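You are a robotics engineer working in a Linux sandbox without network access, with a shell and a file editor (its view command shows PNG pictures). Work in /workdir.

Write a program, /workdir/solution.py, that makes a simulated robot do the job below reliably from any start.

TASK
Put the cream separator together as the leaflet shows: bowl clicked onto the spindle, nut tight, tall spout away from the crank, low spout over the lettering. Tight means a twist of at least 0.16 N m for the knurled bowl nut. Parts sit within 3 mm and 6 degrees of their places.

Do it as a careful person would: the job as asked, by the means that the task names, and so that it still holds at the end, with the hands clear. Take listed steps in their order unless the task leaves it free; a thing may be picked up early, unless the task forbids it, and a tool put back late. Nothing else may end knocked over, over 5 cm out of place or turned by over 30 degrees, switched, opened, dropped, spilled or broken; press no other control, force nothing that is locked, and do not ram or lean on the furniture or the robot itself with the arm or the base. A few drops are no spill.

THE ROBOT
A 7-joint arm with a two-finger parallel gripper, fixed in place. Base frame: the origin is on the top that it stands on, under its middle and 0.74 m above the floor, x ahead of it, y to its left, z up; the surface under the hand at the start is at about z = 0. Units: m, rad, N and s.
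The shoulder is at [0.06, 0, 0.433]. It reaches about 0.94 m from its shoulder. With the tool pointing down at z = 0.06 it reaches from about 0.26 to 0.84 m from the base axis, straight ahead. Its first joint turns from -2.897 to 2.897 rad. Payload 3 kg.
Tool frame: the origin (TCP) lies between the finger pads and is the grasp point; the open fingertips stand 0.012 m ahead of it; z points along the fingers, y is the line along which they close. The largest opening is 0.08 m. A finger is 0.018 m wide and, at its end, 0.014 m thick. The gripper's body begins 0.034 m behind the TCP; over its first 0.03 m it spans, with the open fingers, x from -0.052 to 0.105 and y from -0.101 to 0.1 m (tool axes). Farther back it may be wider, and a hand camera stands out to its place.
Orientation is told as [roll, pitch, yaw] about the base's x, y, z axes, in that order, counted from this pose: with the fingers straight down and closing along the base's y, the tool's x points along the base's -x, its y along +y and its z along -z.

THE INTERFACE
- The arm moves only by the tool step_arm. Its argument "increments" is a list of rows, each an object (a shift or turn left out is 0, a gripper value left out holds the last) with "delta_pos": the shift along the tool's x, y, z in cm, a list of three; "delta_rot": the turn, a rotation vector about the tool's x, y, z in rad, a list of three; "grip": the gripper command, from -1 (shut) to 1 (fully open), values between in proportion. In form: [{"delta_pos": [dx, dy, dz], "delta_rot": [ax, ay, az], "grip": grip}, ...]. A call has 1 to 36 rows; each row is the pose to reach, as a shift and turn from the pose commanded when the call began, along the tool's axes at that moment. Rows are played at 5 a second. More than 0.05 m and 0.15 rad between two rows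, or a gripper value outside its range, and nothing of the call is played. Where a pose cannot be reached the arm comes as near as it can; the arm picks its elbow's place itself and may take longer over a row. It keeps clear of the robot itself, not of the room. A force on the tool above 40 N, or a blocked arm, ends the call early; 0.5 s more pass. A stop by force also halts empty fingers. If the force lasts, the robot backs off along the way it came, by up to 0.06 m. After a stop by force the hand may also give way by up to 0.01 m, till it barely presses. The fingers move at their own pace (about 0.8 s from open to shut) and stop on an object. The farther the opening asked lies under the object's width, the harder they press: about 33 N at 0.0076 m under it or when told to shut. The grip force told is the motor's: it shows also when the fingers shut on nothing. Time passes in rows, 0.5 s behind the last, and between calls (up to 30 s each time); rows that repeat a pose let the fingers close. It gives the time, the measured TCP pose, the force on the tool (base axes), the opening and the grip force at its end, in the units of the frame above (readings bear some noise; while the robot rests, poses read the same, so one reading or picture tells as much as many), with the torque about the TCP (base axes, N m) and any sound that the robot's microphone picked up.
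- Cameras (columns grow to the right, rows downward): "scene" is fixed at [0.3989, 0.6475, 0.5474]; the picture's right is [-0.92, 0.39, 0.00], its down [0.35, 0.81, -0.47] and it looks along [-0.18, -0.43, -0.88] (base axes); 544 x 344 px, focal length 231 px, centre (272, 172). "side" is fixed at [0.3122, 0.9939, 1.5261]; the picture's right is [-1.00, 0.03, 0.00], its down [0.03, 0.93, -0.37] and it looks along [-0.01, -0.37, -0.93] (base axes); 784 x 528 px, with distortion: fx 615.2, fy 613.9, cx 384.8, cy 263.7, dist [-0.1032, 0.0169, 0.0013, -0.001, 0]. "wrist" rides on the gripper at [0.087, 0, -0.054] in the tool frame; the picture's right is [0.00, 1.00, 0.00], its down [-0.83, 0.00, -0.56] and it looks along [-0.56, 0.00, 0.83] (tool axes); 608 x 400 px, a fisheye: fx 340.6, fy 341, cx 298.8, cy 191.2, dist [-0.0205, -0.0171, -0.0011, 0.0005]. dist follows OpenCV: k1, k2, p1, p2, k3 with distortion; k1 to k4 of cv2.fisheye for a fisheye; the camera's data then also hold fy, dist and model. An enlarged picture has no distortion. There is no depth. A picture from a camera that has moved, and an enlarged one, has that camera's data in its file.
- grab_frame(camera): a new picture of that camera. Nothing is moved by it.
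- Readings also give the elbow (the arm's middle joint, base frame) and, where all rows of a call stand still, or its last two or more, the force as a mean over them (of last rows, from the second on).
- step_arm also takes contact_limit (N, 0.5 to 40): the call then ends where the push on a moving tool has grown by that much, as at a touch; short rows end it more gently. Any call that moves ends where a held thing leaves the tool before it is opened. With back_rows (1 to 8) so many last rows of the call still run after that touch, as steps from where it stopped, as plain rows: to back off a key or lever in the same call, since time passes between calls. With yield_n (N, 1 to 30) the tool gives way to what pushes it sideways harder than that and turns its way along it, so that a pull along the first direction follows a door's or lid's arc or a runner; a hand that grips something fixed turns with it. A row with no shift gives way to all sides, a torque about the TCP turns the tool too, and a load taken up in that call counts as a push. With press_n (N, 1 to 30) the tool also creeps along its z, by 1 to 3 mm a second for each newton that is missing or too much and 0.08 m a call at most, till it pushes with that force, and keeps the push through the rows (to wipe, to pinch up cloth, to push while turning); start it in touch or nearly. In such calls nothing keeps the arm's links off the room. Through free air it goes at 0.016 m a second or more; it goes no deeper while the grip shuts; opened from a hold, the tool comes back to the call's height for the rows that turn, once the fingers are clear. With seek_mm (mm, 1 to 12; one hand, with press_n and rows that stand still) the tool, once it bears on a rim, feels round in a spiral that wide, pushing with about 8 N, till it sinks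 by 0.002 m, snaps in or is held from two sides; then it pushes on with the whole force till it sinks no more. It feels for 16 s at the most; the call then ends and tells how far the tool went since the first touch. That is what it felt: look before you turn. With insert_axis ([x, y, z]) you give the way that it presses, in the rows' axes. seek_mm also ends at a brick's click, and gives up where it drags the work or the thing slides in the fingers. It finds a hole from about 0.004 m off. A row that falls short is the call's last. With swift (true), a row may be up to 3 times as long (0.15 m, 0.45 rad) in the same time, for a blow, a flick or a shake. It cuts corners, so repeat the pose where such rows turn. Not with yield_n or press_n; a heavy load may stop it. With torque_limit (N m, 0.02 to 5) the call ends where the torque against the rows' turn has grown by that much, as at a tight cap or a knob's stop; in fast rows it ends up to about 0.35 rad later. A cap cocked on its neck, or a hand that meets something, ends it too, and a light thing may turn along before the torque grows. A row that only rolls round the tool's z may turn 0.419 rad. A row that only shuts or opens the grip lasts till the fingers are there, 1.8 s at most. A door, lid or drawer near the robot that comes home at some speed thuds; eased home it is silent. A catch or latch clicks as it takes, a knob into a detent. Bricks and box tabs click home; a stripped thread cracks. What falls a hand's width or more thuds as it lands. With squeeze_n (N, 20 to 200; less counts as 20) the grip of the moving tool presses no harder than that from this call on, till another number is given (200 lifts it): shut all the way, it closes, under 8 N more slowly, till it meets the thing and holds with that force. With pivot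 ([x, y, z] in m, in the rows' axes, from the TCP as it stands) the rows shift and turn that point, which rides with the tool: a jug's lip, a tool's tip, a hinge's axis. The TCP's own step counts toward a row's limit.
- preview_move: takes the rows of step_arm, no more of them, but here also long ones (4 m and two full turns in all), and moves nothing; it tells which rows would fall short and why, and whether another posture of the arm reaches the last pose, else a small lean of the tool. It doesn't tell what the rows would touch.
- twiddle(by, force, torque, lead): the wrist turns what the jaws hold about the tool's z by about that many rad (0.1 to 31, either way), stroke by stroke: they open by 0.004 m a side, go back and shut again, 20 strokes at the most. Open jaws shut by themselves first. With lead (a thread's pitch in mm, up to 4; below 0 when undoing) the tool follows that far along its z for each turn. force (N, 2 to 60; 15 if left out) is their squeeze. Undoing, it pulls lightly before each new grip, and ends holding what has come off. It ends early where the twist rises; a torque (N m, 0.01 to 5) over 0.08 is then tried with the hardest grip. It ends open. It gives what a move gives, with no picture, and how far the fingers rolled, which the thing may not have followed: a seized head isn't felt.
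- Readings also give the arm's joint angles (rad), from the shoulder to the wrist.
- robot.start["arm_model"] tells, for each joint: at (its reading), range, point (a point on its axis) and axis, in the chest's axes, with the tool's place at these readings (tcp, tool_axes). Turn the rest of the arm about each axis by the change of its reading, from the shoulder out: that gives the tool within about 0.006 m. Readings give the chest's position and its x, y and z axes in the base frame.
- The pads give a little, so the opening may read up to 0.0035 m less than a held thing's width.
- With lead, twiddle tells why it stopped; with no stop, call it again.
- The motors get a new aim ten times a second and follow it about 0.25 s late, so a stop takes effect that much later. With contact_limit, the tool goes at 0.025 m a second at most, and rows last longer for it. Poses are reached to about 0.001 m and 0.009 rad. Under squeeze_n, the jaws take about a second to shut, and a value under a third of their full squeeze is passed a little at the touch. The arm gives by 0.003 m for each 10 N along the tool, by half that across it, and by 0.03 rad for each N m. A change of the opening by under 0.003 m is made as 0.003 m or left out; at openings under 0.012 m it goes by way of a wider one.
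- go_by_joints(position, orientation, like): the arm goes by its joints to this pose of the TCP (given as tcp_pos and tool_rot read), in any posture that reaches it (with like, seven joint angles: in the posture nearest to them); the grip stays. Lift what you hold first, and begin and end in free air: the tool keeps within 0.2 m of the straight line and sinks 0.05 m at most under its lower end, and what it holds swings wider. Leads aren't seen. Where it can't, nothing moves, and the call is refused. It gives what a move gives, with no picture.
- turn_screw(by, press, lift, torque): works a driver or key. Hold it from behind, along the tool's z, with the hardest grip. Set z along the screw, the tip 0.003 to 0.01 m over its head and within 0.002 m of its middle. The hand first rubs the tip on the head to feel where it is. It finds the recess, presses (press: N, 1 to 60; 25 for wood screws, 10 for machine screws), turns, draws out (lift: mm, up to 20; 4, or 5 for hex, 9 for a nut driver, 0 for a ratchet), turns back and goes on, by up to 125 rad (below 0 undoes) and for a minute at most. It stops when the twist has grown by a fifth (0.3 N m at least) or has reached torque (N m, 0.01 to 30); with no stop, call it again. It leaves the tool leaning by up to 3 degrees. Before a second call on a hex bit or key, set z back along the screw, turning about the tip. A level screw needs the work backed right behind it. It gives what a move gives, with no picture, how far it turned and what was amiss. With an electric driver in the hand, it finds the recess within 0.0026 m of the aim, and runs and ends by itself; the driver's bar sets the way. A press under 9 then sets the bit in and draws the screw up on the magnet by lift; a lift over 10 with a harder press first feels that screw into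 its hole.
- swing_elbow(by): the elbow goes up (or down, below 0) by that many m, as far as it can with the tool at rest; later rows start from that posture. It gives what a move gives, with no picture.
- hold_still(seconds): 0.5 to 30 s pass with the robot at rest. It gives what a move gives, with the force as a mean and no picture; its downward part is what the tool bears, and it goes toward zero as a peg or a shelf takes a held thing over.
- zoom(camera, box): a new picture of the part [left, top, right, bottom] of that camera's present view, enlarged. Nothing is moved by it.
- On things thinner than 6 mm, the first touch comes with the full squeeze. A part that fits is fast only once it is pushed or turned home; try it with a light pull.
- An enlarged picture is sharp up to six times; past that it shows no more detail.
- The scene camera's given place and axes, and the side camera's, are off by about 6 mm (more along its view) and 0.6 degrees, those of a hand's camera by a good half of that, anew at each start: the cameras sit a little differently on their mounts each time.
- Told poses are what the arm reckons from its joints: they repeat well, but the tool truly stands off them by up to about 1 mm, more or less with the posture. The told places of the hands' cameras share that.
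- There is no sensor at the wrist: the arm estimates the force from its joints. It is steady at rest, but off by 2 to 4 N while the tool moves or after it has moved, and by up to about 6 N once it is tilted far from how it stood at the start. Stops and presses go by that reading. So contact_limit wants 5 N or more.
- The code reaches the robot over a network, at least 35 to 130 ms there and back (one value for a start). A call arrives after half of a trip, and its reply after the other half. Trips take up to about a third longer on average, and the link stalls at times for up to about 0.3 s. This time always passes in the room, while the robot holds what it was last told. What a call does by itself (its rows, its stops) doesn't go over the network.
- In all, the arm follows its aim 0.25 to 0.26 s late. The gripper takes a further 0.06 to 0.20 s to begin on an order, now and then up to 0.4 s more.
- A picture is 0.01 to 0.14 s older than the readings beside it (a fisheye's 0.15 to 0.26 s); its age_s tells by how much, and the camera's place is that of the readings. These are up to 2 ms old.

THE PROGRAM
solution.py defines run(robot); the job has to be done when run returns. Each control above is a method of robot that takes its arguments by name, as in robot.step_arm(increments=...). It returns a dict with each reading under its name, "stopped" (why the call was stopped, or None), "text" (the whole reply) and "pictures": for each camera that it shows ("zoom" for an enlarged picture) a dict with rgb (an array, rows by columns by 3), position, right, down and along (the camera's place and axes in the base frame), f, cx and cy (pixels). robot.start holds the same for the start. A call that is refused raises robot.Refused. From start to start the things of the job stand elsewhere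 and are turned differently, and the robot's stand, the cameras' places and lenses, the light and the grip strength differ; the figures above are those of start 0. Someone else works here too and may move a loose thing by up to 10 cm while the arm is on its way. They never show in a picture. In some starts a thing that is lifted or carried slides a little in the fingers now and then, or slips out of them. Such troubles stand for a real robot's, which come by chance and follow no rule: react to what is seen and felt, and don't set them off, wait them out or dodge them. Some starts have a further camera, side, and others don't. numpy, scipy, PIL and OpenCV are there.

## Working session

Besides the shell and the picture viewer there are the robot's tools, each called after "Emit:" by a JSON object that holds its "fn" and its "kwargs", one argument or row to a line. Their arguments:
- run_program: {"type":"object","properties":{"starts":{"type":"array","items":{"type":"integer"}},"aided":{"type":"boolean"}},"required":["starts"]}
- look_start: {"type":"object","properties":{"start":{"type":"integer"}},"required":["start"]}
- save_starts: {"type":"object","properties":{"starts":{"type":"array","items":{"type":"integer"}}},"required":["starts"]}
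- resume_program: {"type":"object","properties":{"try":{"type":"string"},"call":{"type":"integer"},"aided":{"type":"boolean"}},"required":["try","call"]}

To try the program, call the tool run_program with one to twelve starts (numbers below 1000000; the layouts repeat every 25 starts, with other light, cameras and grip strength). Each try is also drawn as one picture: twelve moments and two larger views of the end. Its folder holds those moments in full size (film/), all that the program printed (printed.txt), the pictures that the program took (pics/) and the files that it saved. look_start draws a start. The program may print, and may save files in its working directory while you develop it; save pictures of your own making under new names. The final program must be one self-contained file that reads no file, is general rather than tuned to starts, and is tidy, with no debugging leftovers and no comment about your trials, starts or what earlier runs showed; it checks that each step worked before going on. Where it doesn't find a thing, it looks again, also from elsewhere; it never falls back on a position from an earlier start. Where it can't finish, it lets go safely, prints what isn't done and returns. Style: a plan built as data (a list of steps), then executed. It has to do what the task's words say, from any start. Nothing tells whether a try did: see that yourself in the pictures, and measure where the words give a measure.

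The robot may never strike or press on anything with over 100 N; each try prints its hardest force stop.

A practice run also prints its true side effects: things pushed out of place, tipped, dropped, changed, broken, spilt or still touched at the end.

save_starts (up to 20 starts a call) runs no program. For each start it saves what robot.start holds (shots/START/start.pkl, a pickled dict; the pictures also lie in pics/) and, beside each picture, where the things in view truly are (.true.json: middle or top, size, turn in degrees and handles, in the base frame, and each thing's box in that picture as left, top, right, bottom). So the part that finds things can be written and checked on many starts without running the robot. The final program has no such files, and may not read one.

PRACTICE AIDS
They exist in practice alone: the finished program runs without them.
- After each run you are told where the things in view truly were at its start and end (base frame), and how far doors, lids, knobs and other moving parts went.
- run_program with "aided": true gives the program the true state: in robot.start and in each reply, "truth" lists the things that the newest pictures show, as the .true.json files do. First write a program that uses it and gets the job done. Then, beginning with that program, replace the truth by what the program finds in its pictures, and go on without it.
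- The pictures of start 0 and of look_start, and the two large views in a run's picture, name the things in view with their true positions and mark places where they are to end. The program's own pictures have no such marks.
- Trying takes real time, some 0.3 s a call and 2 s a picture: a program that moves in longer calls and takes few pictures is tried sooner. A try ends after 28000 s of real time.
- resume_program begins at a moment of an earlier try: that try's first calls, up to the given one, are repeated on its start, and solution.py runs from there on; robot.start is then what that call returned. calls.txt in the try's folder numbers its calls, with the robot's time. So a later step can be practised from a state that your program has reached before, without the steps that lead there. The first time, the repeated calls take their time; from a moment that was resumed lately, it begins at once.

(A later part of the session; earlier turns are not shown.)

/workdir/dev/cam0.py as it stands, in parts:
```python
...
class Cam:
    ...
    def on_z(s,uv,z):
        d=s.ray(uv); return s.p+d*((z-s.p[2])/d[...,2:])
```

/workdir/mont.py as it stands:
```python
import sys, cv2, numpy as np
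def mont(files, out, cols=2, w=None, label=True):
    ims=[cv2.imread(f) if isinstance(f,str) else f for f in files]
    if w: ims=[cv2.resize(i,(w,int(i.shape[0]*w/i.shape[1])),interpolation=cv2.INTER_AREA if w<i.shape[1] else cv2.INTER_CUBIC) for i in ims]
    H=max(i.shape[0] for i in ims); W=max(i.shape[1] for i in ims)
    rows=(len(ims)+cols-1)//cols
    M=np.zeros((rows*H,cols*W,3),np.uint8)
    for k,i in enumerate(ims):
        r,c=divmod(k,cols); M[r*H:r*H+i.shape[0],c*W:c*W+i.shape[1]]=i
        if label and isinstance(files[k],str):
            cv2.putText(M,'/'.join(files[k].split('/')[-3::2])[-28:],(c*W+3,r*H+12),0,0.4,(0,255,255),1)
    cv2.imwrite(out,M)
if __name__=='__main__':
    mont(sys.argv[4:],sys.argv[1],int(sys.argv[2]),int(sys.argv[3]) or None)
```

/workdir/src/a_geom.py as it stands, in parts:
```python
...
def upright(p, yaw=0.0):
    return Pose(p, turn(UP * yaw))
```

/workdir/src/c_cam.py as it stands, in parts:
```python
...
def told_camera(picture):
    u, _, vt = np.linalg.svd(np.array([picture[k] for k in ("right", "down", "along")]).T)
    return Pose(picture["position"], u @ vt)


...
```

View /workdir/tmp/a.png

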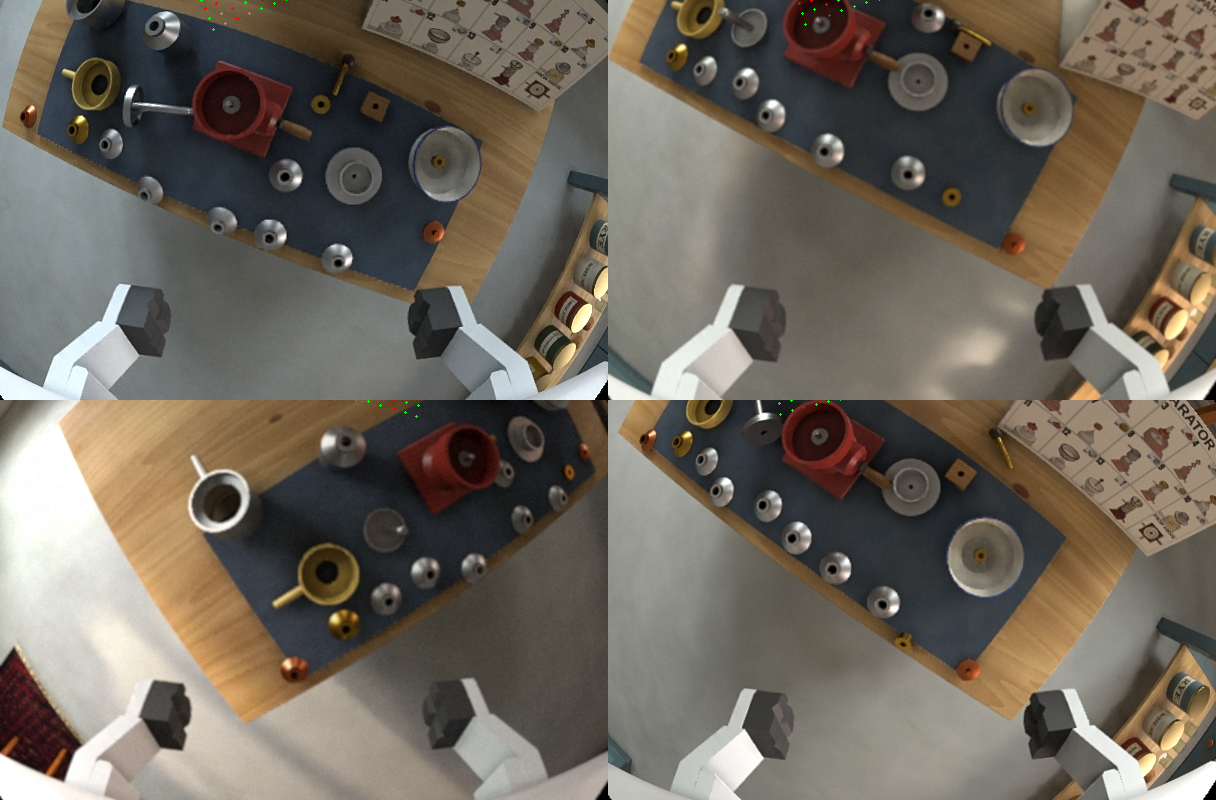

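```bash
cd /workdir; cat > tmp/t.py <<'E'
exec(open('dev/lib.py').read()); exec(open('dev/cam0.py').read())
im=cv2.imread('runs/002_start0/pics/001_zoom.png',0)
Hm=cv2.getPerspectiveTransform(np.float32([(96,276),(456,519),(661,297),(236,36)]),np.float32([(0,0),(420,0),(420,297),(0,297)])*3)
w=cv2.warpPerspective(im,Hm,(1260,891)).astype(float); r=cv2.GaussianBlur(w,(0,0),8)-w
from scipy.signal import find_peaks
print('cols',find_peaks(np.median(r[30:740],0),height=4)[0]/3-210,'rows',find_peaks(np.median(r,1),height=4)[0]/3)
for s,(x,y) in {0:(-.04,.197),1:(.024,.091),7:(.026,.2),8:(-.032,.083)}.items():
    D=pickle.load(open(f'runs/006_start{s}/survey.pkl','rb')); F=upright(D['H'],D['yaw']); P=F([x,y,0]); C=told_camera(D['L'][3]['pic']).p
    print(s,[C+(P-C)*(z-C[2])/(P[2]-C[2]) for z in (0.06,0.1)])
L=pickle.load(open('runs/004_start5/survey.pkl','rb')); c=Cam(L[24]['pic'])
for uv in ((172,272),(172,313)): print([c.on_z(np.array(uv)*608/390,z) for z in (0.04,0.06,0.08,0.1)])
E
python3 tmp/t.py
```

```text
cols [-202.    -122.    -120.333  -40.333  -39.333   41.333   71.      72.     122.333  123.333  202.     203.   ] rows [  6.667  92.667  93.667 179.333 181.    266.333 295.667]
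0 [array([0.148, 0.211, 0.06 ]), array([0.155, 0.222, 0.1  ])]
1 [array([0.14 , 0.213, 0.06 ]), array([0.144, 0.215, 0.1  ])]
7 [array([0.14 , 0.216, 0.06 ]), array([0.151, 0.224, 0.1  ])]
8 [array([0.146, 0.217, 0.06 ]), array([0.147, 0.222, 0.1  ])]
[array([0.118, 0.185, 0.04 ]), array([0.144, 0.211, 0.06 ]), array([0.17 , 0.237, 0.08 ]), array([0.197, 0.262, 0.1  ])]
[array([0.062, 0.127, 0.04 ]), array([0.092, 0.158, 0.06 ]), array([0.123, 0.188, 0.08 ]), array([0.154, 0.218, 0.1  ])]
```

```bash
cd /workdir; ls -la . src dev tmp runs | head -120
```

```text
.:
total 52
drwxr-xr-x  9 agent agent 4096 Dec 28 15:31 .
drwxr-xr-x 22 root  root  4096 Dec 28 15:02 ..
drwxr-xr-x  2 agent agent 4096 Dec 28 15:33 dev
-rw-r--r--  1 agent agent  810 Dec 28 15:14 mont.py
drwxr-xr-x  2 agent agent 4096 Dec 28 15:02 pics
drwxr-xr-x 16 agent agent 4096 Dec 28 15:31 runs
drwxr-xr-x 22 agent agent 4096 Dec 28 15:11 shots
-rw-r--r--  1 agent agent 7290 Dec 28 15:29 solution.py
drwxr-xr-x  2 agent agent 4096 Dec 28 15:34 src
drwxr-xr-x  3 agent agent 4096 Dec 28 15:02 start0
drwxr-xr-x  2 agent agent 4096 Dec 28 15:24 tmp

dev:
total 44
drwxr-xr-x 2 agent agent 4096 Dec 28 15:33 .
drwxr-xr-x 9 agent agent 4096 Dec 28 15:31 ..
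-rw-r--r-- 1 agent agent 1711 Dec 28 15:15 base0.py
-rw-r--r-- 1 agent agent 1484 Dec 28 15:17 cam0.py
-rw-r--r-- 1 agent agent 1322 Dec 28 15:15 e1.py
-rw-r--r-- 1 agent agent 2437 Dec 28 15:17 e2.py
-rw-r--r-- 1 agent agent 1696 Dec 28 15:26 e3.py
-rw-r--r-- 1 agent agent 1886 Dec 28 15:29 e4.py
-rw-r--r-- 1 agent agent 1484 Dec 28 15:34 lib.py
-rw-r--r-- 1 agent agent 6765 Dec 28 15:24 meas.py

runs:
total 64
drwxr-xr-x 16 agent agent 4096 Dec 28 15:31 .
drwxr-xr-x  9 agent agent 4096 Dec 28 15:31 ..
drwxr-xr-x  4 agent agent 4096 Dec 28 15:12 002_start0
drwxr-xr-x  4 agent agent 4096 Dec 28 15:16 003_start5
drwxr-xr-x  4 agent agent 4096 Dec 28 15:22 004_start5
drwxr-xr-x  4 agent agent 4096 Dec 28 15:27 005_start0
drwxr-xr-x  4 agent agent 4096 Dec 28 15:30 006_start0
drwxr-xr-x  4 agent agent 4096 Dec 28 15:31 006_start1
drwxr-xr-x  4 agent agent 4096 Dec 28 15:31 006_start14
drwxr-xr-x  4 agent agent 4096 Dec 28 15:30 006_start2
drwxr-xr-x  4 agent agent 4096 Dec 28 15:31 006_start3
drwxr-xr-x  4 agent agent 4096 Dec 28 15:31 006_start4
drwxr-xr-x  4 agent agent 4096 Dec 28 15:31 006_start6
drwxr-xr-x  4 agent agent 4096 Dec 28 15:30 006_start7
drwxr-xr-x  4 agent agent 4096 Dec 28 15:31 006_start8
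drwxr-xr-x  4 agent agent 4096 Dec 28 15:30 006_start9

src:
total 44
drwxr-xr-x 2 agent agent  4096 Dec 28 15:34 .
drwxr-xr-x 9 agent agent  4096 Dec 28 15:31 ..
-rw-r--r-- 1 agent agent  2182 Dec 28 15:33 a_geom.py
-rw-r--r-- 1 agent agent 10531 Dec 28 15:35 b_shapes.py
-rw-r--r-- 1 agent agent  5849 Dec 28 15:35 c_cam.py
-rw-r--r-- 1 agent agent  5708 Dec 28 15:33 d_find.py
-rw-r--r-- 1 agent agent  2226 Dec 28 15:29 e_kin.py

tmp:
total 5736
drwxr-xr-x 2 agent agent    4096 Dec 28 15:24 .
drwxr-xr-x 9 agent agent    4096 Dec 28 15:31 ..
-rw-r--r-- 1 agent agent 1397450 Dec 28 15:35 a.png
-rw-r--r-- 1 agent agent 2645645 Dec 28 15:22 b.png
-rw-r--r-- 1 agent agent 1799886 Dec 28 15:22 c.png
-rw-r--r-- 1 agent agent     176 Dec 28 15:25 cal.npy
-rw-r--r-- 1 agent agent    5654 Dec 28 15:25 objs.pkl
-rw-r--r-- 1 agent agent     952 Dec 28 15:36 t.py
```

```bash
cd /workdir; cat src/a_geom.py src/b_shapes.py
```

```text
import math
from dataclasses import dataclass
from functools import cached_property

import cv2
import numpy as np
from scipy.optimize import least_squares
from scipy.spatial.transform import Rotation

MM = 1e-3
UP = np.array([0.0, 0.0, 1.0])
TOOL_DOWN = np.diag([-1.0, 1.0, -1.0])


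class Trouble(Exception):
    """A step did not work out; the text says what was seen or felt."""


# ---------------------------------------------------------------- geometry

def norm(v):
    return np.linalg.norm(v, axis=-1)


def unit(v):
    v = np.asarray(v, float)
    return v / (norm(v)[..., None] + 1e-12)


def turn(vector):
    return cv2.Rodrigues(np.asarray(vector, float))[0]


def turn_of(matrix):
    return Rotation.from_matrix(matrix).as_rotvec()


def heading(angle):
    return np.array([math.cos(angle), math.sin(angle), 0.0])


def bearing(v):
    return math.atan2(v[1], v[0])


def wrap(angle):
    return (angle + math.pi) % math.tau - math.pi


def angle_between(a, b):
    return math.acos(np.clip(unit(a) @ unit(b), -1, 1))


def swing(a, b):
    """The shortest turn that takes direction a to direction b."""
    axis = np.cross(a, b)
    return turn(unit(axis if norm(axis) > 1e-9 else [1, 0, 0]) * angle_between(a, b))


class Pose:
    """A rigid placement: called on points it maps them, and `@` chains two."""

    def __init__(self, p=(0, 0, 0), R=np.eye(3)):
        self.p, self.R = np.array(p, float), np.array(R, float)

    def __call__(self, points):
        return np.asarray(points, float) @ self.R.T + self.p

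    def __matmul__(self, other):
        return Pose(self(other.p), self.R @ other.R)

    @property
    def inverse(self):
        return Pose(-self.R.T @ self.p, self.R.T)

    @property
    def axis(self):
        return self.R[:, 2]

    @property
    def yaw(self):
        return bearing(self.R[:, 0])

    @property
    def tilt(self):
        return angle_between(self.axis, UP)

    def shifted(self, by):
        return Pose(self.p + by, self.R)

    def turned(self, vector, about):
        R = turn(vector)
        return Pose(about + R @ (self.p - about), R @ self.R)


def upright(p, yaw=0.0):
    return Pose(p, turn(UP * yaw))


# ---------------------------------------------------------------- solids

class Lathe:
    """A turned solid, from a closed (radius, height) profile in mm that runs
    outward along the underside and back along the top. A third entry marks a
    corner that is too faint to look for."""

    def __init__(self, profile, pose=Pose()):
        self.faint = [len(corner) > 2 or corner[0] == 0 for corner in profile]
        self.corners = np.array([corner[:2] for corner in profile]) * MM
        self.sides = [(a, b) for a, b in zip(self.corners, np.roll(self.corners, -1, 0)) if a[0] + b[0] > 0]
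        self.pose = pose

    @staticmethod
    def ring(radius, height, count):
        angles = (np.arange(count) + 0.5) * math.tau / count
        spokes = np.c_[np.cos(angles), np.sin(angles), np.zeros(count)]
        return radius * spokes + height * UP, np.cross(UP, spokes)

    def edges(self, eye):
        """Points and tangents on the creases, and on the outline as seen from eye."""
        eye = self.pose.inverse(eye)
        lines = [self.ring(r, z, int(330 * math.sqrt(r))) for (r, z), faint in zip(self.corners, self.faint) if not faint]
        for a, b in self.sides:
            dr, dz = b - a
            graze = (dz * a[0] + dr * (eye[2] - a[1])) / (dz * norm(eye[:2]) + 1e-9) if dz > 2 * MM else 1
            if abs(graze) < 0.97:
                count = max(2, int(norm(b - a) / (3 * MM)))
                along = a + np.outer((np.arange(count) + 0.5) / count, b - a)
                for side in (-1, 1):
                    plane = np.array([heading(bearing(eye) + side * math.acos(graze)), UP])
                    lines.append((along @ plane, np.tile(unit(b - a) @ plane, (count, 1))))
        if not lines:
            return np.zeros((0, 3)), np.zeros((0, 3))
        points, tangents = map(np.concatenate, zip(*lines))
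        return self.pose(points), tangents @ self.pose.R.T

    def surface(self, spacing):
        rings = [self.ring(r, z, 1 + int(math.tau * r / spacing))[0]
                 for a, b in self.sides for r, z in np.linspace(a, b, 1 + int(norm(b - a) / spacing), endpoint=False)]
        return self.pose(np.concatenate(rings))

    def hides(self, points, eye):
        back = self.pose.inverse
        p = back(points)
        d = unit(back(eye) - p)
        (r0, z0), (r1, z1) = (np.array(ends).T[:, :, None] for ends in zip(*self.sides))
        flat = abs(z1 - z0) < 1e-5
        t = (z0 - p[:, 2]) / (d[:, 2] + 1e-12)
        r = np.hypot(p[:, 0] + t * d[:, 0], p[:, 1] + t * d[:, 1])
        hit = flat & (t > MM / 2) & ((r - r0) * (r - r1) < 0)
        slope = (r1 - r0) / np.where(flat, 1, z1 - z0)
        wall = r0 + slope * (p[:, 2] - z0)
        a = (d[:, :2] ** 2).sum(1) - (slope * d[:, 2]) ** 2 + 1e-12
        b = (p[:, :2] * d[:, :2]).sum(1) - wall * slope * d[:, 2]
        root = b * b - a * ((p[:, :2] ** 2).sum(1) - wall ** 2)
        for side in (-1, 1):
            t = (side * np.sqrt(np.maximum(root, 0)) - b) / a
            z = p[:, 2] + t * d[:, 2]
            hit |= ~flat & (root > 1e-12) & (t > MM / 2) & ((z - z0) * (z - z1) < 0)
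        return hit.any(0)

    def distance(self, points):
        """How far the points are from the solid; below zero inside it."""
        p = self.pose.inverse(points)
        q = np.stack([norm(p[..., :2]), p[..., 2]], -1)
        gap, inside = np.inf, False
        for a, b in self.sides:
            along = np.clip((q - a) @ (b - a) / ((b - a) @ (b - a)), 0, 1)
            gap = np.minimum(gap, norm(q - a - along[..., None] * (b - a)))
            if a[1] != b[1]:
                wall = a[0] + (q[..., 1] - a[1]) * (b[0] - a[0]) / (b[1] - a[1])
                inside ^= ((a[1] > q[..., 1]) != (b[1] > q[..., 1])) & (q[..., 0] < wall)
        return np.where(inside, -gap, gap)


class Block:
    """A box, from its x, y and z ranges in mm."""

    def __init__(self, x, y, z, pose=Pose()):
        low, high = np.sort([x, y, z], axis=1).T * MM
        self.half = (high - low) / 2
        self.pose = pose @ Pose((low + high) / 2)

    def lattice(self, spacing):
        axes = [np.linspace(-h, h, 2 + int(2 * h / spacing)) for h in self.half]
        points = np.stack(np.meshgrid(*axes), -1).reshape(-1, 3)
        return points, abs(points) > self.half - 1e-9

    def edges(self, eye):
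        points, outer = self.lattice(max(3 * MM, self.half.max() / 20))
        on_edge = outer.sum(1) == 2
        return self.pose(points[on_edge]), ~outer[on_edge] @ self.pose.R.T

    def surface(self, spacing):
        points, outer = self.lattice(spacing)
        return self.pose(points[outer.any(1)])

    def hides(self, points, eye):
        back = self.pose.inverse
        p = back(points)
        d = unit(back(eye) - p) + 1e-12
        t = np.sort([(0.1 * MM - self.half - p) / d, (self.half - 0.1 * MM - p) / d], axis=0)
        return t[1].min(1) > np.maximum(t[0].max(1), 0)

    def distance(self, points):
        q = abs(self.pose.inverse(points)) - self.half
        return norm(np.maximum(q, 0)) + np.minimum(q.max(-1), 0)


class Shape:
    """A rigid thing made of solids; its origin is under the middle of its foot."""

    def __init__(self, *solids, colour=None):
        self.solids, self.colour = solids, colour

    @cached_property
    def cloud(self):
        return np.concatenate([solid.surface(5 * MM) for solid in self.solids])

    @cached_property
    def height(self):
        return self.cloud[:, 2].max()

    @cached_property
    def middle(self):
        return UP * self.height / 2

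    @cached_property
    def radius(self):
        return norm(self.cloud - self.middle).max()

    def hides(self, points, eye):
        return np.any([solid.hides(points, eye) for solid in self.solids], axis=0)

    def distance(self, points):
        return np.min([solid.distance(points) for solid in self.solids], axis=0)

    def edges(self, eye):
        points, tangents = map(np.concatenate, zip(*(solid.edges(eye) for solid in self.solids)))
        seen = ~self.hides(points, eye)
        return points[seen], tangents[seen]


@dataclass(eq=False)
class Thing:
    """A shape at a place; score is the share of its edges that the pictures showed."""
    shape: Shape
    pose: Pose
    score: float = 0.0

    @property
    def middle(self):
        return self.pose(self.shape.middle)

    @property
    def cloud(self):
        return self.pose(self.shape.cloud)

    def distance(self, points):
        return self.shape.distance(self.pose.inverse(points))

    def hides(self, points, eye):
        back = self.pose.inverse
        return self.shape.hides(back(points), back(eye))


def along_x(x, z, droop=0.0):
    """Lays a solid's axis along x, from the point (x, 0, z) in mm."""
    return Pose(np.array([x, 0, z]) * MM, turn([0, math.pi / 2 + droop, 0]))


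def rod(radius, length, pose):
    return Lathe([(0, 0), (radius, 0, FAINT), (radius, length), (0, length)], pose)


def cone(radius, shoulder, height, colour):
    return Shape(Lathe([(radius - 2, 0, FAINT), (radius, 0), (radius, 1.8), (13, shoulder), (13, height),
                        (8.3, height), (8.3, shoulder - 1, FAINT)]), colour=colour)


FAINT = "faint"

# Colours as (log red/green, log blue/green).
STEEL, BRASS, COPPER, YELLOW, RED = (0.0, 0.0), (0.25, -0.85), (0.65, -0.4), (0.15, -0.65), (0.8, 0.0)

BOWL = Shape(Lathe([(0, 24), (5.3, 24, FAINT), (5.3, 1, FAINT), (6.4, 0), (38, 0), (38, 14), (34.4, 14), (34.4, 6, FAINT),
                    (7.9, 6), (7.9, 109.6, FAINT), (5.8, 113.4), (5.8, 123, FAINT), (5, 126), (0, 126)]), colour=STEEL)
DISTRIBUTOR = cone(27, 13.7, 24, COPPER)
DISC = cone(29, 16.3, 24, STEEL)
TOP_DISC = cone(29, 16.3, 25, BRASS)
HOOD = Shape(Lathe([(31, 0), (34, 0), (34, 78.5), (16, 97.6), (16, 107.8), (8.2, 107.8), (8.2, 95, FAINT), (31, 77, FAINT)]),
             colour=STEEL)
NUT = Shape(Lathe([(6, 0), (15.8, 0), (15.8, 15), (6, 15)]), colour=BRASS)
TALL_SPOUT = Shape(Lathe([(41, 0), (45, 0), (45, 5, FAINT), (49.9, 5), (49.9, 87), (45.9, 87), (45.9, 70, FAINT), (32.9, 70),
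                          (32.9, 67), (41, 67, FAINT)]), rod(7, 59, along_x(49, 76, 0.14)), colour=STEEL)
LOW_SPOUT = Shape(Lathe([(20.9, 0, FAINT), (45, 0), (45, 5, FAINT), (49.9, 5), (49.9, 41), (45.9, 41), (45.9, 10, FAINT), (20.9, 10)]),
                  rod(7, 59, along_x(49, 19.4, 0.14)), colour=YELLOW)
CHAMBER = Shape(Lathe([(4, 0, FAINT), (45, 0), (45, 7, FAINT), (49.9, 7), (49.9, 10), (29, 10, FAINT), (29, 39.2), (25.5, 39.2),
                       (25.5, 10, FAINT), (4, 10)]), colour=STEEL)
FLOAT = Shape(Lathe([(0, 0), (22, 0), (22, 8), (6, 11), (6, 25), (0, 25)]), colour=COPPER)
TANK = Shape(Lathe([(4.9, 0, FAINT), (24.5, 0, FAINT), (24.5, 6, FAINT), (32.5, 6, FAINT), (32.5, 14, FAINT), (62, 30),
                    (63.5, 64, FAINT), (65, 64), (65, 68), (62, 68), (59.5, 28), (31, 12, FAINT), (11, 12, FAINT), (11, 26),
                    (4.9, 26)]), colour=STEEL)
STOPPER = Shape(Lathe([(0, 0), (4.5, 0), (4.9, 60.5, FAINT), (7.5, 60.5, FAINT), (11, 64.3), (11, 76.3), (7, 80), (0, 80)]))
HOUSING = Shape(Lathe([(0, 12), (47, 12, FAINT), (35, 26, FAINT), (35, 72, FAINT), (51, 86.5), (51, 125), (46, 125), (46, 92, FAINT),
                       (13, 92, FAINT), (13, 96.3), (5, 96.3, FAINT), (5, 118.5, FAINT), (3.3, 120), (0, 120)]),
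                Block((-70, 70), (-65, 65), (0, 11)),
                Lathe([(0, 0), (27, 0, FAINT), (27, 34), (18, 42, FAINT), (0, 42)], along_x(30, 62)),
                Block((73, 80), (-7, 7), (20, 68)),
                rod(9, 48, along_x(80, 25)), colour=RED)
HOLDER = Shape(Block((-20, 20), (-20, 20), (0, 20)), Lathe([(5.2, 1, FAINT), (6, 1, FAINT), (6, 20, FAINT), (5.2, 20)]))


def hand(gap):
    """The gripper in tool axes: two pads, two shanks, body, cameras and wrist."""
    g = gap / MM / 2
    return Shape(*(Block((-9, 9), (s * g, s * (g + 14.5)), (-6, 12)) for s in (-1, 1)),
                 *(Block((-10.5, 10.5), (s * (g + 8), s * (g + 21)), (-15, -6)) for s in (-1, 1)),
                 *(Block((-10.5, 10.5), (s * (g + 11), s * (g + 26)), (-34, -15)) for s in (-1, 1)),
                 Block((-22, 22), (-101, 101), (-60, -34)), Block((-29, 29), (-101, 101), (-110, -60)),
                 Block((-52, -29), (-17, 17), (-82, -44)),
                 Block((-14, 14), (-14, 14), (-14, 14), Pose([0.094, 0, -0.065], turn([0, -0.6, 0]))),
                 Block((29, 85), (-6, 6), (-96, -68)), Block((-44, 44), (-88, 103), (-148, -110)),
                 Block((-45, 45), (-45, 45), (-265, -148)))
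```

```bash
cd /workdir; cat src/c_cam.py src/d_find.py src/e_kin.py
```

```text
# ---------------------------------------------------------------- pictures

class Lens:
    """Pinhole or fisheye projection from camera axes to pixels."""

    def __init__(self, picture):
        self.focal = np.array([picture["f"], picture.get("fy", picture["f"])])
        self.centre = np.array([picture["cx"], picture["cy"]])
        self.size = np.array(picture["rgb"].shape[1::-1])
        self.fisheye = picture["dist"] if picture.get("model") == "fisheye" else None

    def pixels(self, q):
        if self.fisheye is None:
            return q[..., :2] / np.maximum(q[..., 2:], 1e-4) * self.focal + self.centre
        t = np.minimum(np.arctan2(norm(q[..., :2]), q[..., 2]), 1.4)[..., None]
        bent = t * (1 + sum(k * t ** (2 * i + 2) for i, k in enumerate(self.fisheye)))
        return unit(q[..., :2]) * bent * self.focal + self.centre


def told_camera(picture):
    u, _, vt = np.linalg.svd(np.array([picture[k] for k in ("right", "down", "along")]).T)
    return Pose(picture["position"], u @ vt)


class View:
    """A picture of the hand's camera, with its edges sorted by direction."""
    DIRECTIONS = 12

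    def __init__(self, picture, correction, gripper):
        self.lens, self.told, self.gripper = Lens(picture), told_camera(picture), gripper
        self.camera = self.told @ correction
        rgb = picture["rgb"].astype(np.float32)
        log = cv2.GaussianBlur(np.log(rgb + 20), (0, 0), 1.0)
        self.tint = log[..., [0, 2]] - log[..., [1]]
        root = np.sqrt(rgb + 15) / 5.5
        grey = root.mean(2, keepdims=True)
        smooth = cv2.GaussianBlur(grey, (0, 0), 1.0)[..., None] + cv2.GaussianBlur(root - grey, (0, 0), 1.5)
        self.gradient = [cv2.Sobel(smooth, -1, dx, 1 - dx) / 8 for dx in (1, 0)]

    @cached_property
    def edge_distance(self):
        """Per direction, each pixel's distance to the nearest edge that runs that way."""
        gx, gy = self.gradient
        xx, yy, xy = (gx * gx).mean(2), (gy * gy).mean(2), (gx * gy).mean(2)
        size = np.sqrt(xx + yy)
        xx, yy, xy = (cv2.GaussianBlur(a, (0, 0), 1.0) for a in (xx, yy, xy))
        normal = np.arctan2(2 * xy, xx - yy) / 2
        floor = max(0.005, 2.6 * np.percentile(size, 25))
        dx, dy = (np.int16(np.minimum(size / floor, 300) * 100 * f(normal)) for f in (np.cos, np.sin))
        edges = cv2.Canny(dx, dy, 100, 180, L2gradient=True) > 0
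        maps = []
        for k in range(self.DIRECTIONS):
            off = abs(wrap(2 * (normal - k * math.pi / self.DIRECTIONS))) / 2
            maps.append(cv2.distanceTransform(np.uint8(~(edges & (off < 0.27))), cv2.DIST_L2, 3))
        return np.minimum(maps, 200)

    def pixels(self, points):
        return self.lens.pixels(self.camera.inverse(points))

    def scale(self, point):
        """Metres to a pixel at that point."""
        return max(self.camera.inverse(point)[2], 0.02) / self.lens.focal[0]

    def within(self, uv, border=3):
        return ((uv > border) & (uv < self.lens.size - border)).all(-1)

    def shows(self, points, others=()):
        seen = self.within(self.pixels(points)) & ~self.gripper.hides(points, self.camera.p)
        middle = points.mean(0) if len(points) else self.camera.p
        spread = norm(points - middle).max(initial=0)
        ray = unit(self.camera.p - middle)
        for other in others:
            if norm(np.cross(other.middle - middle, ray)) < other.shape.radius + spread:
                seen &= ~other.hides(points, self.camera.p)
        return seen

    def outline(self, thing, others=(), most=None):
        """The thing's edge points that this picture should show, with their tangents."""
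        points, tangents = thing.shape.edges(thing.pose.inverse(self.camera.p))
        if most and len(points) > most:
            kept = np.linspace(0, len(points) - 1, most).astype(int)
            points, tangents = points[kept], tangents[kept]
        points, tangents = thing.pose(points), tangents @ thing.pose.R.T
        seen = self.shows(points, others)
        return points[seen], tangents[seen]

    def normals(self, points, tangents):
        run = unit(self.pixels(points + 1e-4 * tangents) - self.pixels(points))
        return np.stack([-run[..., 1], run[..., 0]], -1)

    def lookup(self, image, points, *lead):
        uv = np.clip(self.pixels(points) + 0.5, 0, self.lens.size - 1).astype(int)
        return image[(*lead, uv[..., 1], uv[..., 0])]

    def agreement(self, points, normals, tolerance):
        """From 0 to 1: how near each point is to an edge of the right direction."""
        direction = np.rint(np.arctan2(normals[..., 1], normals[..., 0]) * self.DIRECTIONS / math.pi).astype(int)
        miss = self.lookup(self.edge_distance, points, direction % self.DIRECTIONS)
        width = max(1.3, tolerance / self.scale(points.reshape(-1, 3)[0]))
        return np.exp(-0.5 * (miss / width) ** 2)

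    def nearest_edges(self, uv, normals, reach):
        """Along each normal: the offset of the best edge within reach (pixels), and its weight."""
        steps = np.arange(-reach, reach + 0.01, 0.5)
        grid = np.float32(uv[:, None] + steps[:, None] * normals[:, None])
        gx, gy = (cv2.remap(g, grid[..., 0], grid[..., 1], cv2.INTER_CUBIC) for g in self.gradient)
        nx, ny = normals.T[:, :, None, None]
        across, along = norm(gx * nx + gy * ny), norm(gy * nx - gx * ny)
        left, mid, right = across[:, :-2], across[:, 1:-1], across[:, 2:]
        clear = np.maximum(mid - 1.5 * along[:, 1:-1], 0) * (mid > left) * (mid >= right)
        weight = clear / (clear + 0.03) * np.exp(-1.4 * (steps[1:-1] / reach) ** 2)
        offset = steps[1:-1] + 0.25 * (left - right) / np.minimum(left - 2 * mid + right, -1e-9)
        best = np.arange(len(uv)), weight.argmax(1)
        return np.clip(offset[best], -reach, reach), weight[best]


# ---------------------------------------------------------------- finding things

def spread(shift=0.0, lift=0.0, tilt=0.0, yaw=0.0):
    """How far a pose may be off: x, y, z in m, then turns about them in rad."""
    return np.array([shift, shift, lift, tilt, tilt, yaw])


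def nudged(thing, change):
    return Thing(thing.shape, thing.pose.turned(change[3:], thing.middle).shifted(change[:3]))


def rate(thing, views, others=(), tolerance=0.35 * MM):
    """The share of the thing's visible edges that the pictures show."""
    marks = [np.zeros(12)]
    for view in views:
        points, tangents = view.outline(thing, others)
        if len(points):
            marks.append(view.agreement(points, view.normals(points, tangents), tolerance))
    return np.concatenate(marks).mean()


def anneal(thing, views, doubt, others=(), rounds=5, count=400):
    """A random search for the pose whose edges best meet those of the pictures."""
    random = np.random.default_rng(0)
    lever = np.r_[np.ones(3), np.full(3, thing.shape.radius * 0.6)]
    scatter = np.diag(doubt)
    for _ in range(rounds):
        changes = random.normal(size=(count, 6)) @ scatter
        changes[0] = 0
        turns = Rotation.from_rotvec(changes[:, 3:]).as_matrix()
        tolerance = max(0.4 * MM, 0.35 * (changes.std(0) * lever).max())
        marks = np.zeros(count)
        for view in views:
            points, tangents = view.outline(thing, others, 110)
            if len(points):
                moved = (points - thing.middle) @ turns.transpose(0, 2, 1) + thing.middle + changes[:, None, :3]
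                marks += view.agreement(moved, view.normals(points, tangents), tolerance).sum(1)
        best = changes[np.argsort(-marks)[:count // 25]]
        thing = nudged(thing, best[:4].mean(0))
        values, vectors = np.linalg.eigh(0.75 * np.cov(best.T) + 0.15 * scatter.T @ scatter)
        scatter = (vectors * np.sqrt(np.maximum(values, 0))).T
    return thing


def edge_matches(thing, view, reach, others=()):
    """Edge points of the thing, with the pixel, normal and weight of the edge seen near each."""
    points, tangents = view.outline(thing, others)
    if not len(points):
        return points, np.zeros((0, 2)), np.zeros((0, 2)), np.zeros(0)
    uv, normals = view.pixels(points), view.normals(points, tangents)
    offset, weight = view.nearest_edges(uv, normals, max(2.0, reach / view.scale(thing.middle)))
    return points, uv + normals * offset[:, None], normals, weight


def polish(thing, views, doubt, others=(), reaches=(1.5, 1.0, 0.7, 0.4)):
    """Fits the pose to the edges nearby by robust least squares."""
    for reach in np.array(reaches) * MM:
        rows, misses, weights = [np.zeros((1, 6))], [[0.0]], [[0.0]]
        for view in views:
            points, seen, normals, weight = edge_matches(thing, view, reach, others)
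            scale, uv = view.scale(thing.middle), view.pixels(points)
            slope = np.stack([((view.pixels(points + 1e-5 * e) - uv) * normals).sum(1) for e in np.eye(3)], 1) * scale / 1e-5
            rows.append(np.c_[slope, np.cross(points - thing.middle, slope)] * doubt)
            misses.append(((seen - uv) * normals).sum(1) * scale)
            weights.append(weight ** 2)
        J, miss, weight = map(np.concatenate, (rows, misses, weights))
        change = np.zeros(6)
        for softness in (1 / 2, 1 / 3, 1 / 4, 1 / 4):
            w = weight / (1 + ((miss - J @ change) / (softness * reach)) ** 2) / (0.5 * MM) ** 2
            change = np.linalg.solve(J.T @ (J * w[:, None]) + np.eye(6), J.T @ (w * miss))
        thing = nudged(thing, change * doubt)
    thing.score = rate(thing, views, others)
    return thing


def fit(thing, views, doubt, others=()):
    """The better of a fit from where the thing is thought to be and a fit after a search."""
    starts = thing, anneal(thing, views, doubt, others)
    return max((polish(start, views, doubt, others) for start in starts), key=lambda t: t.score)


def colour_miss(thing, views, others=()):
    """How far the thing's colour in the pictures is from that of its material."""
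    if thing.shape.colour is None:
        return 0.0
    cloud = thing.cloud[::1 + len(thing.shape.cloud) // 400]
    tints = [view.lookup(view.tint, cloud[view.shows(cloud, [thing, *others])]) for view in views]
    tints = np.concatenate(tints)
    return norm(np.median(tints, 0) - thing.shape.colour) if len(tints) else np.inf


def scan(shape, tilt, yaws, view, spots, step, keep):
    """Tries the shape, at one tilt and some yaws, on each spot (a point of the surface
    that it would rest on); gives the best few, apart from each other."""
    found = []
    tiles = np.floor(spots[:, :2] / 0.1).astype(int) @ [1000, 1]
    for yaw in yaws:
        R = turn(UP * yaw) @ turn([0, tilt, 0])
        rest = Pose(-R @ shape.middle * [1, 1, 0] - UP * (shape.cloud @ R[2]).min(), R)
        for tile in np.unique(tiles):
            here = spots[tiles == tile]
            centre = here.mean(0)
            points, tangents = view.outline(Thing(shape, rest.shifted(centre)), most=70)
            if len(points) > 35:
                moved = points + (here - centre)[:, None]
                marks = view.agreement(moved, view.normals(points, tangents), 0.7 * step).mean(1)
                found += [Thing(shape, rest.shifted(here[i]), marks[i]) for i in np.argsort(-marks)[:12]]
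    best = []
    for thing in sorted(found, key=lambda t: -t.score)[:60 * keep]:
        if len(best) < keep and all(norm(thing.middle - b.middle) + shape.radius * norm(thing.pose.axis - b.pose.axis)
                                    > 0.012 for b in best):
            best.append(thing)
    return best


# ---------------------------------------------------------------- the arm

class Kinematics:
    """The arm's joints as told at the start, for judging reach and posture."""

    def __init__(self, start):
        model = start["arm_model"]
        chest = Pose(start["chest position"], np.array(start["chest axes"]).T)
        self.zero = np.array(model["at"])
        self.low, self.high = np.array(model["range"]).T
        self.points = chest(model["point"])
        self.axes = unit(model["axis"]) @ chest.R.T
        self.tool = tool_pose(start)

    def forward(self, joints):
        """The tool's pose, and each joint's point and axis."""
        link, points, axes = Pose(), [], []
        for point, axis, angle in zip(self.points, self.axes, joints - self.zero):
            points.append(link(point))
            axes.append(link.R @ axis)
            link = link @ Pose().turned(axis * angle, point)
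        return link @ self.tool, np.array(points), np.array(axes)

    def solve(self, goal, joints=None, margin=0.08):
        """Joint angles that reach the goal with the elbow up, or None."""
        if joints is None:
            azimuth = bearing(goal.p - 0.15 * goal.axis)
            level = swing(goal.axis, -UP) @ goal.R @ TOOL_DOWN
            middle = (self.low[6] + self.high[6]) / 2
            roll = middle + wrap(azimuth - bearing(level[:, 0]) - middle)
            joints = np.array([azimuth, 0.3, 0.0, 2.0, 0.0, 0.9, roll])
        low, high = self.low + margin, self.high - margin
        low[3] = 0.65
        freedom = np.array([1, 1, 0.25, 1, 1, 1, 1.0])
        for _ in range(40):
            tool, points, axes = self.forward(joints)
            error = np.r_[goal.p - tool.p, 0.3 * turn_of(goal.R @ tool.R.T)]
            if norm(error) < 4e-4:
                return joints
            J = np.c_[np.cross(axes, tool.p - points), 0.3 * axes].T * freedom
            step = freedom * (J.T @ np.linalg.solve(J @ J.T + 2e-4 * np.eye(6), error))
            joints = np.clip(joints + step / max(1, abs(step).max() / 0.4), low, high)
        return None


def tool_pose(reading):
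    return Pose(reading["tcp_pos"], Rotation.from_euler("xyz", reading["tool_rot"]).as_matrix() @ TOOL_DOWN)
```

```bash
cd /workdir; cat dev/lib.py dev/e4.py dev/base0.py
```

```text
import glob,pickle,sys,time
sys.path.insert(0,'/workdir')
for f in sorted(glob.glob('/workdir/src/*.py')): exec(compile(open(f).read(),f,'exec'))
from mont import mont
np.set_printoptions(precision=3,suppress=True,linewidth=170)
def mkview(pic,corr=Pose(),gap=0.08):
    MOUNT=Pose([0.0866,0,-0.0536],np.array([[0,1,0],[-0.8276,0,-0.5613],[-0.5613,0,0.8276]]).T)
    v=View(pic,corr,Thing(hand(gap),told_camera(pic)@MOUNT.inverse)); v.rgb=pic['rgb']; 
    v.gripper=Thing(Shape(*hand(gap).solids[:7]),v.gripper.pose)
    return v
def overlay(v,things,others=(),r=1.2,gamma=0.8):
    im=(255*(v.rgb[...,::-1]/255.)**gamma).astype(np.uint8).copy()
    for t in things:
        P,T=v.outline(t,[o for o in others if o is not t])
        if not len(P): continue
        a=v.agreement(P,v.normals(P,T),0.35*MM)
        for u,s in zip(v.pixels(P),a): cv2.circle(im,(int(u[0]*8),int(u[1]*8)),int(r*8),(0,255,0) if s>0.5 else (255,0,255),-1,cv2.LINE_AA,3)
    return im
def tune(make,x,pose,vs,steps=(3,1.5,0.7,0.3),names=None,others=()):
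    x=np.array(x,float)
    for st in steps:
        f=lambda x: rate(Thing(make(x),pose),vs,others,tolerance=max(st*0.5,0.25)*MM)
        best=f(x)
        for it in range(4):
            imp=False
            for i in range(len(x)):
                for d in (-st,st):
                    y=x.copy(); y[i]+=d; s=f(y)
                    if s>best+1e-4: best,x,imp=s,y,True
            if not imp: break
    print(np.round(x,1),round(best,3)); return x

import pickle
def run(robot):
    K=Kinematics(robot.start); lens=Lens(robot.start['pictures']['wrist']); mount=tool_pose(robot.start).inverse@told_camera(robot.start['pictures']['wrist'])
    L=[]; st={'r':robot.start}
    def go(T):
        q=K.solve(T)
        st['r']=robot.go_by_joints(position=T.p.tolist(),orientation=Rotation.from_matrix(T.R@TOOL_DOWN).as_euler('xyz').tolist(),like=q.tolist())
        print(np.round(q,2),st['r']['joint angles'],st['r']['clock'])
    def station(P,h):
        az=bearing(P); r=min(norm(P[:2])-0.03,0.52); C=heading(az)*r+UP*h
        el=math.atan2(norm(P[:2])-r,h)+0.13
        R=turn(UP*az)@turn([0,0.596-el,0])@TOOL_DOWN
        return Pose(C-R@mount.p,R)
    def snap(P,half,name):
        T=tool_pose(st['r']); cam=T@mount; az=bearing(P)
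        g=np.array([P+half*heading(a) for a in np.arange(16)*math.pi/8])
        uv=lens.pixels(cam.inverse(g)); lo=np.clip(uv.min(0),0,lens.size); hi=np.clip(uv.max(0),0,lens.size)
        r=robot.zoom(camera='wrist',box=[int(lo[0]),int(lo[1]),int(hi[0]),int(hi[1])])
        L.append(dict(name=name,pic=r['pictures']['zoom'],reading={k:v for k,v in st['r'].items() if k not in('pictures','truth')}))
    p=np.array(robot.start['tcp_pos']); P=heading(bearing(p))*0.5
    go(station(P,0.6)); r=robot.grab_frame(camera='wrist'); L.append(dict(name='first',pic=r['pictures']['wrist'],reading={k:v for k,v in st['r'].items() if k not in('pictures','truth')}))
    low=[t for t in robot.start['truth'] if t['name'].startswith('low')][0]
    yaw=math.radians(low['yaw'])+math.pi; H=upright(low['centre'],yaw)([0.32,0.0495,0]); H[2]=0.01; F=upright(H,yaw)
    for x in (-0.44,-0.22,0,0.22,0.44):
        P=F([x,0,0]); go(station(P,0.52)); snap(P,0.27,'over')
    pickle.dump(dict(L=L,truth=robot.start['truth'],H=H,yaw=yaw,start={k:v for k,v in robot.start.items() if k!='truth'}),open('survey.pkl','wb'))
import numpy as np, time, pickle, math
from scipy.spatial.transform import Rotation as Rot
R0=np.diag([-1.,1,-1])
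def rot_of(rpy): return Rot.from_euler('xyz',rpy).as_matrix()@R0
def rpy_of(R): return Rot.from_matrix(R@R0).as_euler('xyz')
def down(yaw,tilt=0.):
    return Rot.from_euler('z',yaw).as_matrix()@Rot.from_euler('y',tilt).as_matrix()@R0
class Arm:
    def __init__(s,robot):
        s.r=robot; s.last=robot.start; s.p=np.array(s.last['tcp_pos']); s.R=rot_of(s.last['tool_rot']); s.log=[]
    def take(s,r):
        s.last=r; return r
    def sync(s):
        s.p=np.array(s.last['tcp_pos']); s.R=rot_of(s.last['tool_rot'])
    def move(s,p=None,R=None,grip=None,step=0.045,astep=0.14,hold=0,**kw):
        p=s.p if p is None else np.array(p,float); R=s.R if R is None else R
        while True:
            d=s.R.T@(p-s.p); w=Rot.from_matrix(s.R.T@R).as_rotvec()
            n=max(1,math.ceil(np.linalg.norm(d)/step),math.ceil(np.linalg.norm(w)/astep))
            m=min(n,36-hold)
            rows=[dict(delta_pos=(100*d*k/n).tolist(),delta_rot=(w*k/n).tolist()) for k in range(1,m+1)]
            rows+= [dict(rows[-1]) for _ in range(hold)]
            if grip is not None:
                for r in rows: r['grip']=grip
            r=s.take(s.r.step_arm(increments=rows,**kw))
            s.p=s.p+s.R@d*m/n; s.R=s.R@Rot.from_rotvec(w*m/n).as_matrix()
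            if r['stopped']:
                s.sync(); return r
            if m==n: return r
    def show(s,tag=''):
        r=s.last
        print(tag,'t',r['clock'],'p',r['tcp_pos'],'err mm',np.round(1000*(np.array(r['tcp_pos'])-s.p),1),'rot',r['tool_rot'],'F',r['force'],'M',r['moment'],'gap',r['finger_gap'],r['finger_force'],r['stopped'])
```

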